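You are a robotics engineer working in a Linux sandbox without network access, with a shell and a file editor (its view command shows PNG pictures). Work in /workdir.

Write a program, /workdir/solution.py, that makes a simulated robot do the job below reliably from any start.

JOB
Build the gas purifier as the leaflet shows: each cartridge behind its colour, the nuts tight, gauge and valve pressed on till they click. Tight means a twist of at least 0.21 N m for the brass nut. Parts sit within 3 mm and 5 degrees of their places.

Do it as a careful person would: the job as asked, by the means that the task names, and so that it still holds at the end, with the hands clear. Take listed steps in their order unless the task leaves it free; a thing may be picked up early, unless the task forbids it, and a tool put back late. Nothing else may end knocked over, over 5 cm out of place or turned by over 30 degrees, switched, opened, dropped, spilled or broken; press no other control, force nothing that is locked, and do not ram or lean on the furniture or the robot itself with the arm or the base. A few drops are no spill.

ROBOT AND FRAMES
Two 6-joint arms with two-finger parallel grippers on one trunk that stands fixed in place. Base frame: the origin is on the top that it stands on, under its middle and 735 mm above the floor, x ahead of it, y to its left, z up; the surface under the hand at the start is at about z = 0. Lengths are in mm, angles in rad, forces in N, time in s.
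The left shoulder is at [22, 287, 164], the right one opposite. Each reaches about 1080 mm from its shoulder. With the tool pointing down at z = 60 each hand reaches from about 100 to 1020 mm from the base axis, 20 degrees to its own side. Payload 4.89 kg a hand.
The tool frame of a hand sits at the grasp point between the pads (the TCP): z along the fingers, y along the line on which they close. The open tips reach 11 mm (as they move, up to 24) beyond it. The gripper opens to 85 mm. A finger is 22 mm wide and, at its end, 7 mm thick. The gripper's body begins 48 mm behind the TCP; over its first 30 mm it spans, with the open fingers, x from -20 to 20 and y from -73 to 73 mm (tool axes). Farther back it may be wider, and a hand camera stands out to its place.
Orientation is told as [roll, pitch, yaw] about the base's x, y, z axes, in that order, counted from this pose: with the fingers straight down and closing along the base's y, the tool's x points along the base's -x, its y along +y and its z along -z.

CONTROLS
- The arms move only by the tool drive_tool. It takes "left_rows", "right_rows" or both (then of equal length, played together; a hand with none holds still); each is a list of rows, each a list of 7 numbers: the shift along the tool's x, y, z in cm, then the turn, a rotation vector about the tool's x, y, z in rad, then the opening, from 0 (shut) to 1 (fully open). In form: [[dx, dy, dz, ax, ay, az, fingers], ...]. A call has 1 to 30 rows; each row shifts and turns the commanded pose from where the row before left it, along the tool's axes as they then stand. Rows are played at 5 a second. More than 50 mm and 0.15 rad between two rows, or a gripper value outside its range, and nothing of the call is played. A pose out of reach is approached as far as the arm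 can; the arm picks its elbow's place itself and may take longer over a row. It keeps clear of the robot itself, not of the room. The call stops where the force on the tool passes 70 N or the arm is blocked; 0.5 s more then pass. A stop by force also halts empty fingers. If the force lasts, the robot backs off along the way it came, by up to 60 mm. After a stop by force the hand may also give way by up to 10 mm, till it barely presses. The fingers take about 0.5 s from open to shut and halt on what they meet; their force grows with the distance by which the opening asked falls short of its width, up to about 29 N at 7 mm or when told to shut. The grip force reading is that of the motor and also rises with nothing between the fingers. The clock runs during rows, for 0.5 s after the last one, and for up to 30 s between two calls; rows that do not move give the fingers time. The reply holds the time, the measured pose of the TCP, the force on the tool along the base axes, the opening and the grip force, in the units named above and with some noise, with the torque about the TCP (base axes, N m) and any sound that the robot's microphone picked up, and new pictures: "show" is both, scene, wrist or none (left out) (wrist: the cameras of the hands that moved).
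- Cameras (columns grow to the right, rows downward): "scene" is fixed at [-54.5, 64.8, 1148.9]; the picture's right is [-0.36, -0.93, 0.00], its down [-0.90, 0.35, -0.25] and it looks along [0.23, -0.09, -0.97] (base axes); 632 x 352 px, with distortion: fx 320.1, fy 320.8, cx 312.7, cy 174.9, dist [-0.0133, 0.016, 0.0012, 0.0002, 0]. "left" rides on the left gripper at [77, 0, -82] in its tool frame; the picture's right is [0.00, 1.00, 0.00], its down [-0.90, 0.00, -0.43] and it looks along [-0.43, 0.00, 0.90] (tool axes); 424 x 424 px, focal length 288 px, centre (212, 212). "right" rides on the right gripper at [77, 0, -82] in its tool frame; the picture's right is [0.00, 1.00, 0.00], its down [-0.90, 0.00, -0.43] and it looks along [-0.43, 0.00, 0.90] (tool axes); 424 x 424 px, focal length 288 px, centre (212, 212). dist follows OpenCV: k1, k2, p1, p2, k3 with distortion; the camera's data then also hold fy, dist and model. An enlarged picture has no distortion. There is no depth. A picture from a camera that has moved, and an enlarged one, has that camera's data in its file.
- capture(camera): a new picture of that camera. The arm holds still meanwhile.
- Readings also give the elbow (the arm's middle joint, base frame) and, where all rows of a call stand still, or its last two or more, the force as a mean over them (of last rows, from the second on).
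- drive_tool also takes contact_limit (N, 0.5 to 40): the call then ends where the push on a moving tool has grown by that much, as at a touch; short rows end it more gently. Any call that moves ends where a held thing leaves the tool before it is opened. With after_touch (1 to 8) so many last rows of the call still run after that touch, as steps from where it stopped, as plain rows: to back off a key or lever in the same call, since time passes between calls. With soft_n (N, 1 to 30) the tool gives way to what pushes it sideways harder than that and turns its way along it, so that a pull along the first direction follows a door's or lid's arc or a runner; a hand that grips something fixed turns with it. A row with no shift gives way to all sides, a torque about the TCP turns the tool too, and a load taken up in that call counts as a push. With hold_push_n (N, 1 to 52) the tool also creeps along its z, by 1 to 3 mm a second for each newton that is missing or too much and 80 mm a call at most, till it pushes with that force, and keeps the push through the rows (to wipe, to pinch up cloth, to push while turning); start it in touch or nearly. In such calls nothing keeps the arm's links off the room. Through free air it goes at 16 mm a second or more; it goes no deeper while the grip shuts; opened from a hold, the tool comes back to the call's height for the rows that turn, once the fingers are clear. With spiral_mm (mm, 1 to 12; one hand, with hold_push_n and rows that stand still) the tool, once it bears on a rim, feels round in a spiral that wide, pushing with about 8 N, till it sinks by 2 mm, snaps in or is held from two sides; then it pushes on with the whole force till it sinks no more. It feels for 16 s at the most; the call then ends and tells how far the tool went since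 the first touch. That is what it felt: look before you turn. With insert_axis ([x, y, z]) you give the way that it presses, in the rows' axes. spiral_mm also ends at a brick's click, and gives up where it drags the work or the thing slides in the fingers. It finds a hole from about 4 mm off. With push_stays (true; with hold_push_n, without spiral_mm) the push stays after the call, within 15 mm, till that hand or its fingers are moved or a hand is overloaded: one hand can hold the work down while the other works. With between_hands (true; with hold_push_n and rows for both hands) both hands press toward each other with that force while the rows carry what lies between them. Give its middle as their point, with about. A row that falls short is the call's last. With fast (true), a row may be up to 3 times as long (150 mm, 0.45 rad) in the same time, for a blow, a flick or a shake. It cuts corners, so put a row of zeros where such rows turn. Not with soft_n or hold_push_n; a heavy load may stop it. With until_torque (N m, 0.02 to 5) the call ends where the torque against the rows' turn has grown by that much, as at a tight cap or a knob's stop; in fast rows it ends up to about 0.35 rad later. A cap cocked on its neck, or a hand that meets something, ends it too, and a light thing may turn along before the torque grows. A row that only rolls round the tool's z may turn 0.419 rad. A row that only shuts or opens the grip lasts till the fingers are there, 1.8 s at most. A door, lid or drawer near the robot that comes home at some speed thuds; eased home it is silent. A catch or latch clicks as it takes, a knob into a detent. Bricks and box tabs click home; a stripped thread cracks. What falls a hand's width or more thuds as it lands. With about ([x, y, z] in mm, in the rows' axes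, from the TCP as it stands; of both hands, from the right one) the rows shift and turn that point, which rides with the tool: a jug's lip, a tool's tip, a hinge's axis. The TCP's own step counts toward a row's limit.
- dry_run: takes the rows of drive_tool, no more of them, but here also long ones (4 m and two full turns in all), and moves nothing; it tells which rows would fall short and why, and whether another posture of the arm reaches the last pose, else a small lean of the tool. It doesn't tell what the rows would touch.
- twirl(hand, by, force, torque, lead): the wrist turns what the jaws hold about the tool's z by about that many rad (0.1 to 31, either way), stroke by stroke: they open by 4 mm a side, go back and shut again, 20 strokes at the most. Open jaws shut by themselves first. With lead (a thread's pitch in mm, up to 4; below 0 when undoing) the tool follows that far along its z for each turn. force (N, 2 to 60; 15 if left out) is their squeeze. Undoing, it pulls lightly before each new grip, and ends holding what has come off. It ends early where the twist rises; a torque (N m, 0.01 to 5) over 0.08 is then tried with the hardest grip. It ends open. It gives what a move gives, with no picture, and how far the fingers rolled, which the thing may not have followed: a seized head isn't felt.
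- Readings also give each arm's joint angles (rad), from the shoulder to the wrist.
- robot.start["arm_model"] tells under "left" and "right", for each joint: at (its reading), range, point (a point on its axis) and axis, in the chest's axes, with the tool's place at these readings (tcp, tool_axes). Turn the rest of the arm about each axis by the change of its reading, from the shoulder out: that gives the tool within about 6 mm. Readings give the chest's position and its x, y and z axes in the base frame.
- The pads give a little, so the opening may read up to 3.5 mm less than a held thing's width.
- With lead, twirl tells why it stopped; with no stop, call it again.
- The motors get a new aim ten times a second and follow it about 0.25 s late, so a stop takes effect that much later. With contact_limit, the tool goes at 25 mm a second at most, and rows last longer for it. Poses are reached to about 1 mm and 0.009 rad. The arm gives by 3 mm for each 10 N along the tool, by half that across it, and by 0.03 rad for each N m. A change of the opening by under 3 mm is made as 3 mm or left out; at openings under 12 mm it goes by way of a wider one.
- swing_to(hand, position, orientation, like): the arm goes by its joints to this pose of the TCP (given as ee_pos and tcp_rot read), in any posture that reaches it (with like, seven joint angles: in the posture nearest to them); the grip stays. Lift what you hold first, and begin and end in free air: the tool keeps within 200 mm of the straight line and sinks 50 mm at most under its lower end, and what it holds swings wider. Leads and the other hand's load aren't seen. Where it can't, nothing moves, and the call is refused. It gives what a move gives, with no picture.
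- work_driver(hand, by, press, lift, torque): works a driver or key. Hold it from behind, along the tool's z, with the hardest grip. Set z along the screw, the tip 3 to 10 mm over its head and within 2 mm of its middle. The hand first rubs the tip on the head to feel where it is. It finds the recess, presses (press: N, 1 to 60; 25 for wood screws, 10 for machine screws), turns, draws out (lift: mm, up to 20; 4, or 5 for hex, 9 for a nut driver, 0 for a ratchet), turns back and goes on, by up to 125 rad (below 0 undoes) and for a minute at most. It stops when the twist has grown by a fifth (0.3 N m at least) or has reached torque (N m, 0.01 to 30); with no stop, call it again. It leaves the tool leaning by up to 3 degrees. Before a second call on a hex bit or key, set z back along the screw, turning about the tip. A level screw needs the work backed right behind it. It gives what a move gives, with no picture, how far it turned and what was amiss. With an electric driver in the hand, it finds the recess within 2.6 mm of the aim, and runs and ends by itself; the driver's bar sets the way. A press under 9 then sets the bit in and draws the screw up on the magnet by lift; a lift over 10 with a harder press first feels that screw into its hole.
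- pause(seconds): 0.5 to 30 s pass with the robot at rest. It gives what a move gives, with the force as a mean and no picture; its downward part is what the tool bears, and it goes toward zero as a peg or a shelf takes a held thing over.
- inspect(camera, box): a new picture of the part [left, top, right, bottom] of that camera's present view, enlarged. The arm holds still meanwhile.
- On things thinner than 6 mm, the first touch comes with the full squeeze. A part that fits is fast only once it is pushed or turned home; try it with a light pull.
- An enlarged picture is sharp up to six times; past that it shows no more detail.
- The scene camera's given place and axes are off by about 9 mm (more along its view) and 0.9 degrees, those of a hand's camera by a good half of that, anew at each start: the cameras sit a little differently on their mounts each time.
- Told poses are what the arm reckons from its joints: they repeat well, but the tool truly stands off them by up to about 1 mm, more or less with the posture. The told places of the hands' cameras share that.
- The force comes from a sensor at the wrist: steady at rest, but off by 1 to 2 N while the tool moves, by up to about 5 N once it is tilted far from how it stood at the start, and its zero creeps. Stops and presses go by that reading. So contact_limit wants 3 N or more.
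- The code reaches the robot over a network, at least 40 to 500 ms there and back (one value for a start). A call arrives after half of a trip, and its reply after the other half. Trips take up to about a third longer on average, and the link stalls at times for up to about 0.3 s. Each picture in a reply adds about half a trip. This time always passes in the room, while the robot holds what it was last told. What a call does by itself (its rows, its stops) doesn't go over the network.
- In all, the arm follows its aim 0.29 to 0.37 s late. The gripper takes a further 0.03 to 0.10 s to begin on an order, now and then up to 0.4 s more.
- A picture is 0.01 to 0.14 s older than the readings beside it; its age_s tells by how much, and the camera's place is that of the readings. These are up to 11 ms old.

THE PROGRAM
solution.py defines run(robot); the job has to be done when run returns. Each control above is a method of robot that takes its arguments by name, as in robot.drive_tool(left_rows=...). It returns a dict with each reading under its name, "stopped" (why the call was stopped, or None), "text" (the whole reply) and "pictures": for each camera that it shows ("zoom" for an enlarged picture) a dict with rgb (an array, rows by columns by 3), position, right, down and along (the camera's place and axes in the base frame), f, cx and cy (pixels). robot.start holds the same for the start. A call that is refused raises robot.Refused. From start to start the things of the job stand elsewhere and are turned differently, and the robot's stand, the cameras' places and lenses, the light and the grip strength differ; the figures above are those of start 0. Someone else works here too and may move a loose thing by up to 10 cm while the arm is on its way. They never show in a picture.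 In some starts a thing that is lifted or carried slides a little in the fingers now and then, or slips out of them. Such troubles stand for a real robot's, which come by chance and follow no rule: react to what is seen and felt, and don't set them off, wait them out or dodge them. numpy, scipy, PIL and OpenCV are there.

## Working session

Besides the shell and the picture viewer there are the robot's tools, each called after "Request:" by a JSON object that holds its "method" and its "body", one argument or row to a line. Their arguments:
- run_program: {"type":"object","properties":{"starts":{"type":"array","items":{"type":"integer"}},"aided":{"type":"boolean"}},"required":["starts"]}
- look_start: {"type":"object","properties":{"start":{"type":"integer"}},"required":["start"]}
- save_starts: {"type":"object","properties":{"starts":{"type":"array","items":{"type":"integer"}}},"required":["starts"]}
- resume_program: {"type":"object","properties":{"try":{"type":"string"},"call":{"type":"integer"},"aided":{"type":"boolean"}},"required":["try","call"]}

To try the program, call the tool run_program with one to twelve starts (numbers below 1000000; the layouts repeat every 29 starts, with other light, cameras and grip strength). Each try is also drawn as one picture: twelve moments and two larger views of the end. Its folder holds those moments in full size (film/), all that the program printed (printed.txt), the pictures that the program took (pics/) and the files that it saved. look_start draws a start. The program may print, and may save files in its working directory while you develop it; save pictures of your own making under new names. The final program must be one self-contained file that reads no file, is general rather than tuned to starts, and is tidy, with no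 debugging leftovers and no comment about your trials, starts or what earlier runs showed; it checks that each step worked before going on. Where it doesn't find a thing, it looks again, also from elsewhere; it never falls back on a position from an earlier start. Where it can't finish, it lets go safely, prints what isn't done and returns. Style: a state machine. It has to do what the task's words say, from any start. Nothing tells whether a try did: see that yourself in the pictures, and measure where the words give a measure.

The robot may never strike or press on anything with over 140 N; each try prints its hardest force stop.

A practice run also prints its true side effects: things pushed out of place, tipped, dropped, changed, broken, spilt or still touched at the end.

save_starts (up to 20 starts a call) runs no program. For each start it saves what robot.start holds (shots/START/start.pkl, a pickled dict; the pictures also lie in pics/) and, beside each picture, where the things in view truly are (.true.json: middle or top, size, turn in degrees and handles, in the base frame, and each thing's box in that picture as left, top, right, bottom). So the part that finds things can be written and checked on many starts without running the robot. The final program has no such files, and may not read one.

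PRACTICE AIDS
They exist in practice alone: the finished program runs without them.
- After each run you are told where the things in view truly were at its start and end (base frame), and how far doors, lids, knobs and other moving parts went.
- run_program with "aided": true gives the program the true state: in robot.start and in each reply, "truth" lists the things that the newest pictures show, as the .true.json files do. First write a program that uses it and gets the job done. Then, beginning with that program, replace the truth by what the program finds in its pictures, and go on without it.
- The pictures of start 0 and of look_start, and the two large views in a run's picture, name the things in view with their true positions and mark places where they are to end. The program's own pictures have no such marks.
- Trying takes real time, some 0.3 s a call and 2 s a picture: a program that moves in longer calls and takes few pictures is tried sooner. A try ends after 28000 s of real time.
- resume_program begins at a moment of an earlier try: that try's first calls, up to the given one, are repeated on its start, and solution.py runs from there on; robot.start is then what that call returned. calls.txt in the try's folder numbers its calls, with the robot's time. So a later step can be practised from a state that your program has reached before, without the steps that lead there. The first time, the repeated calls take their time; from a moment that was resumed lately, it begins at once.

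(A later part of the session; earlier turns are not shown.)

View /workdir/runs/055_start475/film.png

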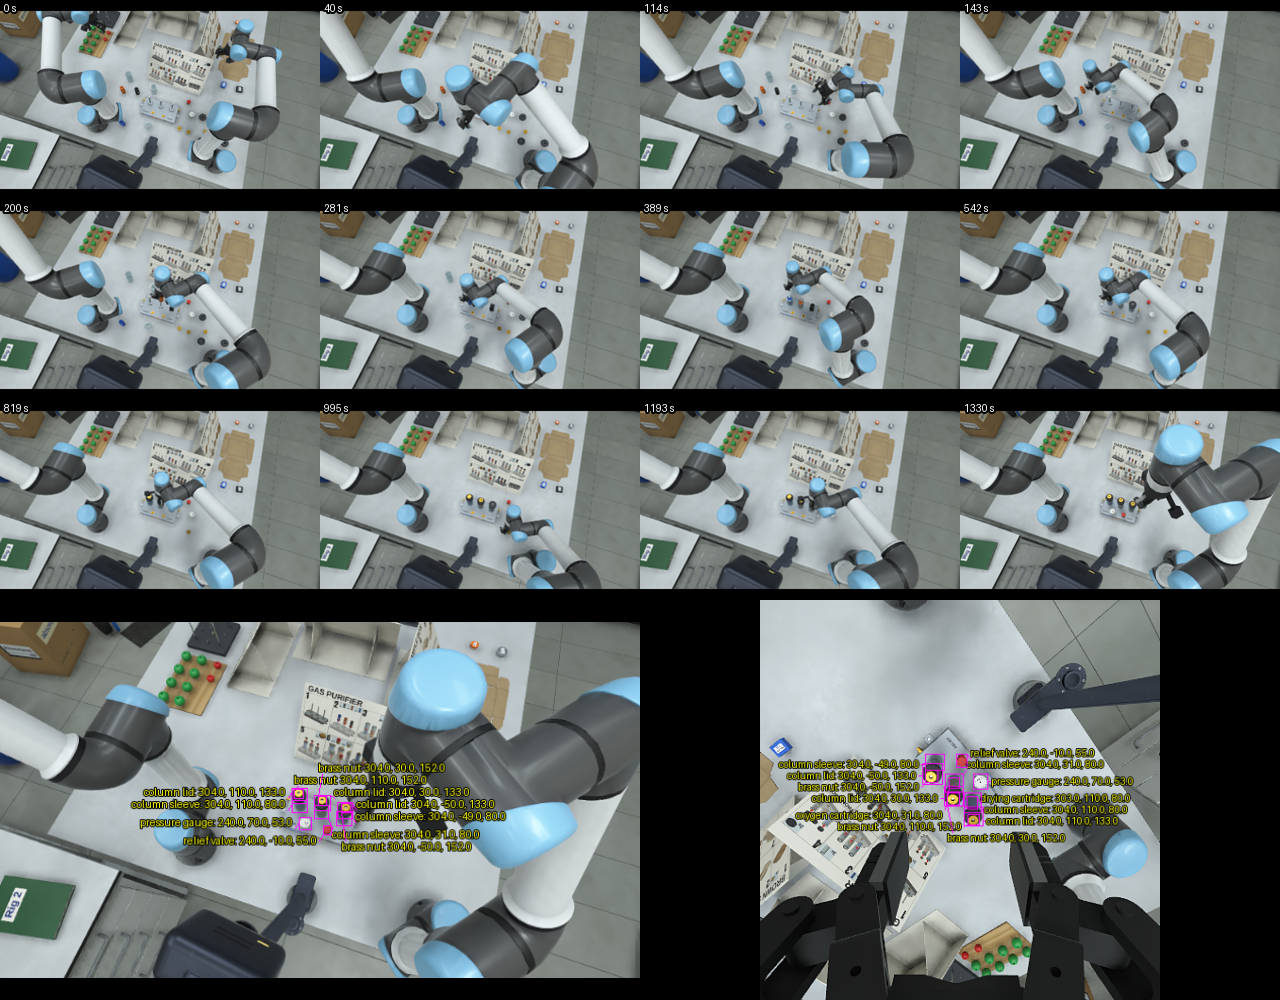

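```bash
cd /workdir && cmp solution.py /tmp/solution_10of10.py && echo same; grep -n -i -E "open\(|pickle|np\.load|imread|imwrite|\.save\(|truth|trial|debug|start [0-9]|earlier run|TODO|XXX|import " solution.py; echo ---; grep -n "print(" solution.py; echo ---; grep -n -i -E "TIGHT|twist|torque" solution.py | head -50; echo ---; grep -n "fell short" solution.py; head -40 solution.py; cat runs/055_start475/calls.txt | head -90 | awk '{printf "%s %s %s | ", $1,$2,$4} END {print ""}'
```

```text
same
2:from contextlib import contextmanager
3:from dataclasses import dataclass
4:from enum import Enum, auto
5:from itertools import chain, islice, permutations, product
6:from operator import itemgetter
8:import cv2
9:import numpy as np
10:from scipy import ndimage
11:from scipy.spatial import ConvexHull
12:from scipy.spatial.transform import Rotation
---
2405:                print(f"{state.name.lower()}: {trouble}")
2890:                print(trouble)
2894:        print(f"Not done: {', '.join(left)}." if left else "The purifier is built.")
---
1562:            tightest = room[room < ends - 1.5].min(initial=np.inf)
1563:            if tightest >= TRAVEL_ROOM:
1565:            if tightest > best_room:
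1566:                best, best_room = legs, tightest
2354:THREAD_PITCH, THREAD_START, TIGHT_TORQUE = 1.25, 151.5, 0.3
2374:    TIGHTEN = auto()
2732:                return State.TIGHTEN
2735:    def tighten(self):
2741:                                   torque=TIGHT_TORQUE)
2743:            self.fastened = "torque asked" in (reply["stopped"] or "")
2750:        raise Trouble("the nut does not come tight")
---
1646:            raise Trouble(f"the {self.name} arm did not reach its aim: {stopped or 'it fell short'}")
"""Builds the gas purifier: cartridges, sleeves, lids, nuts, then gauge and valve."""
from contextlib import contextmanager
from dataclasses import dataclass
from enum import Enum, auto
from itertools import chain, islice, permutations, product
from operator import itemgetter

import cv2
import numpy as np
from scipy import ndimage
from scipy.spatial import ConvexHull
from scipy.spatial.transform import Rotation

# Lengths are in mm, angles in rad and forces in N, in the base frame unless told otherwise.

HANDS = ("left", "right")
OTHER = {"left": "right", "right": "left"}
UP = np.array([0.0, 0.0, 1.0])


class Trouble(Exception):
    """A step did not work out."""


# A fit or a plan that has too little to work on is a setback like any other.
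SETBACKS = (Trouble, ArithmeticError, LookupError, ValueError, cv2.error)


# ---------------------------------------------------------------- geometry

DOWN = np.diag([-1.0, 1.0, -1.0])


def unit(v):
    v = np.asarray(v, float)
    return v / np.maximum(np.linalg.norm(v, axis=-1, keepdims=True), 1e-12)


def turn(rotvec):
    return Rotation.from_rotvec(rotvec).as_matrix()
1 1.8 drive_tool | 2 2.1 capture | 3 4.1 drive_tool | 4 4.3 capture | 5 6.5 drive_tool | 6 6.7 capture | 7 9.3 drive_tool | 8 11.8 drive_tool | 9 12.1 capture | 10 14.1 drive_tool | 11 14.3 capture | 12 16.5 drive_tool | 13 16.8 capture | 14 19.4 drive_tool | 15 27.9 drive_tool | 16 28.2 capture | 17 30.4 drive_tool | 18 30.6 capture | 19 33.2 drive_tool | 20 33.5 capture | 21 35.5 drive_tool | 22 35.7 capture | 23 37.6 drive_tool | 24 37.9 capture | 25 39.6 drive_tool | 26 39.9 capture | 27 44.2 drive_tool | 28 44.5 capture | 29 58.3 drive_tool | 30 60.4 drive_tool | 31 60.6 capture | 32 86.5 drive_tool | 33 91.7 drive_tool | 34 92.0 inspect | 35 96.8 drive_tool | 36 97.0 inspect | 37 100.7 drive_tool | 38 101.0 inspect | 39 107.9 drive_tool | 40 108.1 inspect | 41 113.3 drive_tool | 42 113.6 inspect | 43 117.5 drive_tool | 44 117.7 inspect | 45 120.8 drive_tool | 46 121.1 inspect | 47 127.1 drive_tool | 48 127.4 inspect | 49 132.5 drive_tool | 50 135.4 drive_tool | 51 135.7 capture | 52 137.6 drive_tool | 53 137.8 inspect | 54 139.3 drive_tool | 55 140.4 drive_tool | 56 141.6 drive_tool | 57 142.7 drive_tool | 58 146.0 drive_tool | 59 147.1 drive_tool | 60 148.2 drive_tool | 61 149.4 drive_tool | 62 150.5 drive_tool | 63 152.5 drive_tool | 64 152.7 inspect | 65 154.6 drive_tool | 66 157.3 drive_tool | 67 157.6 inspect | 68 159.3 drive_tool | 69 166.2 drive_tool | 70 168.9 drive_tool | 71 169.1 inspect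 | 72 171.1 drive_tool | 73 173.0 drive_tool | 74 173.2 inspect | 75 174.6 drive_tool | 76 175.9 drive_tool | 77 179.0 drive_tool | 78 179.3 capture | 79 181.1 drive_tool | 80 181.4 inspect | 81 183.8 drive_tool | 82 184.9 drive_tool | 83 188.2 drive_tool | 84 189.3 drive_tool | 85 190.4 drive_tool | 86 191.6 drive_tool | 87 193.1 drive_tool | 88 193.3 inspect | 89 195.2 drive_tool | 90 198.0 drive_tool | 
```

```bash
cd /workdir && sed -n 1600,1650p solution.py; sed -n 2380,2420p solution.py; sed -n 2715,2752p solution.py; sed -n 90,260p runs/055_start475/calls.txt | awk '{printf "%s %s %s | ", $1,$2,substr($4,1,5)} END {print ""}'; head -30 dev/replay.py
```

```text
    def travel(self, goal):
        """Goes to these joint readings by a free way."""
        for _ in range(3):
            legs = self.route(goal)
            if legs is None:
                raise Trouble(f"the {self.name} arm finds no free way")
            self.travel_by(legs)
            if np.abs(self.joints - goal).max() < 0.05:
                return
        raise Trouble(f"the {self.name} arm falls short of its aim")

    def travel_by(self, legs):
        start, stopped = self.joints, self.follow(legs)["stopped"]
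        if stopped:
            self.back_off(np.vstack([start, *legs]), "upper arm" in stopped)
            raise Trouble(f"the {self.name} arm was stopped: {stopped}")

    def back_off(self, path, for_good):
        """Goes back a little along the path on which the arm was stopped; `for_good`, it never turns so far again."""
        stop = self.joints
        reached = int(np.abs(path - stop).max(1).argmin())
        self.follow([path[max(reached - 12, 0):reached + 1][::-1]])
        if for_good and abs(stop[0] - self.joints[0]) > 0.05:
            self.turning_range[int(stop[0] > self.joints[0])] = (stop[0] + self.joints[0]) / 2

    def move(self, position, axes=None, step=ROW_SHIFT, **options):
        """Moves the tool in a straight line, `step` mm a row at most."""
        axes = self.axes if axes is None else axes
        count = max(np.linalg.norm(position - self.position) / step,
                    np.linalg.norm(rotvec_of(self.axes.T @ axes)) / ROW_TURN)
        return self.play(self.rows_through(*pose_line(self.position, self.axes, position, axes, int(count) + 1)),
                         **options)

    def settle(self, position, axes, point=np.zeros(3)):
        """Moves to a pose and corrects it until this point of the tool frame is on its mark."""
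        for _ in range(4):
            self.go(position, axes)
            miss = np.linalg.norm(self.position + self.axes @ point - position - axes @ point)
            if miss < 0.6 and np.linalg.norm(rotvec_of(axes.T @ self.axes)) < 0.012:
                return

    def go(self, position, axes=None):
        """A straight move through free air."""
        stopped = self.move(position, axes, 30.0)["stopped"]
        if stopped or np.linalg.norm(self.position - position) > 5:
            raise Trouble(f"the {self.name} arm did not reach its aim: {stopped or 'it fell short'}")

    def feel(self, way, expected, beyond, step=1.5):
        """Moves along `way` until a touch, slowly near the `expected` distance; tells whether there was one."""
        gone = [step]
    RETURN_LEAFLET = auto()
    RECOVER = auto()
    WITHDRAW = auto()
    DONE = auto()


class Job:
    """The state machine: each state is a method of its name that gives the next state."""

    def __init__(self, robot):
        self.cell = Cell(robot, robot.start)
        self.steps, self.restarts_left = None, MOST_RESTARTS
        self.plan, self.thorough, self.plans_made, self.troubles = None, False, 0, 0
        self.shunned, self.views = [], []
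        self.searched, self.guesses, self.dismissed = [], [], []
        self.searches_left = MOST_SEARCHES
        self.grip, self.fastened = None, False
        self.hoist, self.hoists_left = None, MOST_HOISTS

    def run(self):
        state = State.SURVEY
        while state is not State.DONE:
            try:
                state = getattr(self, state.name.lower())()
            except SETBACKS as trouble:
                print(f"{state.name.lower()}: {trouble}")
                self.troubles += 1
                if self.plan and state is not State.CARRY:
                    self.shun(self.plan.pick if state in (State.APPROACH, State.GRASP) else self.plan.place)
                state = State.RECOVER if self.troubles < MOST_TROUBLES + 5 else State.WITHDRAW

    # -- getting to know the cell

    def survey(self):
        """Looks over the table from high up. The arms turn only after a first look for tall things."""
        cell, self.views = self.cell, []
        for arm in cell.arms.values():
            inward = next((angle for angle in arm.joints[0] - np.arange(0, 1, 0.05)
                           if arm.clearance(high_pose(angle))[0] > 0), arm.joints[0])
            for lean, sway in FIRST_LOOKS:
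                if arm.route(high_pose(inward, lean, sway)) is not None:
                return {NUT: State.THREAD, GAUGE: State.PRESS, VALVE: State.PRESS}.get(kind, State.RELEASE)
            if spiral:
                arm.push(9.0, spiral_mm=spiral, insert_axis=(-UP @ arm.axes).tolist())
                arm.go(arm.position + 2 * UP)
                highest = max(highest, kind.seat + 2 * SEAT_TOLERANCE)
        raise Trouble(f"the {kind.name} does not go down on its place")

    def thread(self):
        """Starts the nut under a light push, and keeps hold of it until a light pull shows that it has caught."""
        arm = self.plan.arm
        for _ in range(2):
            arm.push(STARTING_PUSH)
            ahead = arm.free_roll(STARTING_TURN)
            back = arm.free_roll(ahead - STARTING_TURN)
            for angle in filter(None, (back, ahead - back)):
                arm.roll(angle, hold_push_n=STARTING_PUSH)
            if self.holds_fast():
                return State.TIGHTEN
        raise Trouble("the nut does not catch the thread")

    def tighten(self):
        """Screws the nut down, setting the hand back on the rod's line between calls."""
        arm, hold = self.plan.arm, self.plan.hold
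        height, arm.held = THREAD_START - 0.4, None
        for turns in (0.5, 2.5, 2.5, 1.5, 1.5, 1.5, 1.5):
            reply = self.cell.call("twirl", hand=arm.name, by=2 * np.pi * turns, lead=THREAD_PITCH,
                                   torque=TIGHT_TORQUE)
            arm.asked_opening = arm.opening
            self.fastened = "torque asked" in (reply["stopped"] or "")
            if self.fastened:
                return State.RELEASE
            if "nothing" in (reply["stopped"] or ""):
                break
            height = max(height - abs(reply["fingers rolled"]) / (2 * np.pi) * THREAD_PITCH, NUT.seat + 1)
            arm.settle(self.seat_point(height + hold.foot[2]), turn_between(arm.axes[:, 2], -UP) @ arm.axes)
        raise Trouble("the nut does not come tight")

    def press(self):
90 198.0 drive | 91 198.2 inspe | 92 199.9 drive | 93 206.9 drive | 94 209.4 drive | 95 209.7 inspe | 96 211.5 drive | 97 213.4 drive | 98 213.7 inspe | 99 215.1 drive | 100 216.9 drive | 101 218.0 drive | 102 220.6 drive | 103 220.8 captu | 104 222.6 drive | 105 223.7 drive | 106 225.0 drive | 107 226.3 drive | 108 228.4 drive | 109 228.7 captu | 110 230.5 drive | 111 231.7 drive | 112 233.0 drive | 113 235.2 drive | 114 236.3 drive | 115 239.4 drive | 116 239.7 captu | 117 241.5 drive | 118 241.8 inspe | 119 243.4 drive | 120 244.5 drive | 121 245.6 drive | 122 246.7 drive | 123 250.1 drive | 124 251.2 drive | 125 253.2 drive | 126 253.4 inspe | 127 255.3 drive | 128 258.8 drive | 129 259.0 inspe | 130 260.8 drive | 131 267.0 drive | 132 267.3 inspe | 133 281.4 drive | 134 282.5 drive | 135 284.2 drive | 136 284.5 inspe | 137 286.6 drive | 138 288.6 drive | 139 288.8 inspe | 140 290.3 drive | 141 291.9 drive | 142 294.2 drive | 143 294.5 captu | 144 296.2 drive | 145 296.5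 inspe | 146 299.2 drive | 147 300.3 drive | 148 303.8 drive | 149 304.9 drive | 150 306.9 drive | 151 307.2 inspe | 152 309.1 drive | 153 311.6 drive | 154 311.9 inspe | 155 313.7 drive | 156 314.8 drive | 157 315.9 drive | 158 322.8 drive | 159 325.6 drive | 160 325.8 inspe | 161 327.9 drive | 162 329.8 drive | 163 330.0 inspe | 164 331.4 drive | 165 332.9 drive | 166 334.8 drive | 167 335.1 captu | 168 336.8 drive | 169 337.1 inspe | 170 339.8 drive | 171 340.9 drive | 172 342.0 drive | 173 345.6 drive | 174 346.7 drive | 175 348.7 drive | 176 348.9 inspe | 177 350.8 drive | 178 353.2 drive | 179 353.4 inspe | 180 355.3 drive | 181 356.4 drive | 182 357.5 drive | 183 358.6 drive | 184 365.6 drive | 185 368.2 drive | 186 368.5 inspe | 187 370.5 drive | 188 372.4 drive | 189 372.6 inspe | 190 374.1 drive | 191 375.5 drive | 192 377.2 drive | 193 377.5 captu | 194 379.4 drive | 195 379.6 inspe | 196 382.4 drive | 197 383.5 drive | 198 384.6 drive | 199 385.8 drive | 200 389.3 drive | 201 390.4 drive | 202 392.4 drive | 203 392.6 inspe | 204 394.5 drive | 205 396.9 drive | 206 397.1 inspe | 207 398.9 drive | 208 400.0 drive | 209 406.9 drive | 210 409.4 drive | 211 409.6 inspe | 212 411.6 drive | 213 413.5 drive | 214 413.7 inspe | 215 415.1 drive | 216 418.2 drive | 217 421.7 drive | 218 422.0 captu | 219 423.9 drive | 220 424.1 inspe | 221 425.8 drive | 222 429.1 drive | 223 430.3 drive | 224 432.4 drive | 225 432.7 inspe | 226 434.6 drive | 227 439.1 drive | 228 439.4 inspe | 229 441.4 drive | 230 446.5 drive | 231 446.8 inspe | 232 448.7 drive | 233 450.2 drive | 234 450.5 inspe | 235 451.8 drive | 236 454.8 drive | 237 458.1 drive | 238 458.4 captu | 239 460.2 drive | 240 460.5 inspe | 241 462.2 drive | 242 465.5 drive | 243 466.6 drive | 244 468.6 drive | 245 468.9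 inspe | 246 470.8 drive | 247 473.9 drive | 248 474.2 inspe | 249 476.0 drive | 250 481.3 drive | 251 481.6 inspe | 252 483.6 drive | 253 485.1 drive | 254 485.4 inspe | 255 486.8 drive | 256 488.2 drive | 257 491.2 drive | 258 491.4 captu | 259 493.3 drive | 260 493.5 inspe | 
exec(open('dev/rl.py').read())
from PIL import Image
def pics(run):
    out=[]
    for f in sorted(glob.glob(f'runs/{run}/pics/*.json')):
        n=int(os.path.basename(f)[:3])
        if n==0: continue
        p=json.load(open(f));p['rgb']=np.array(Image.open(f[:-4]+'png').convert('RGB'));p['call']=n;p['name']=os.path.basename(f)[4:-5];out.append(p)
    return out
def pose_cell(c,p,hand):
    ax=Rotation.from_matrix(np.array([p['right'],p['down'],p['along']]).T).as_matrix()@CAMERA_AXES.T
    pos=np.array(p['position'])-ax@CAMERA_PLACE
    q=c.arms[hand].kinematics.inverse(pos,ax)
    setq(c,hand,q);return q
def pview(c,p,hand):
    other=c.arms[OTHER[hand]];setq(c,other.name,parked(other.joints[0]))
    pose_cell(c,p,hand);arm=c.arms[hand];v=View(p,arm,c.robot_balls(arm));v.pic=p
    if p['name']!='zoom' and hasattr(v,'cast'): arm.casts.append(v.cast())
    return v
```

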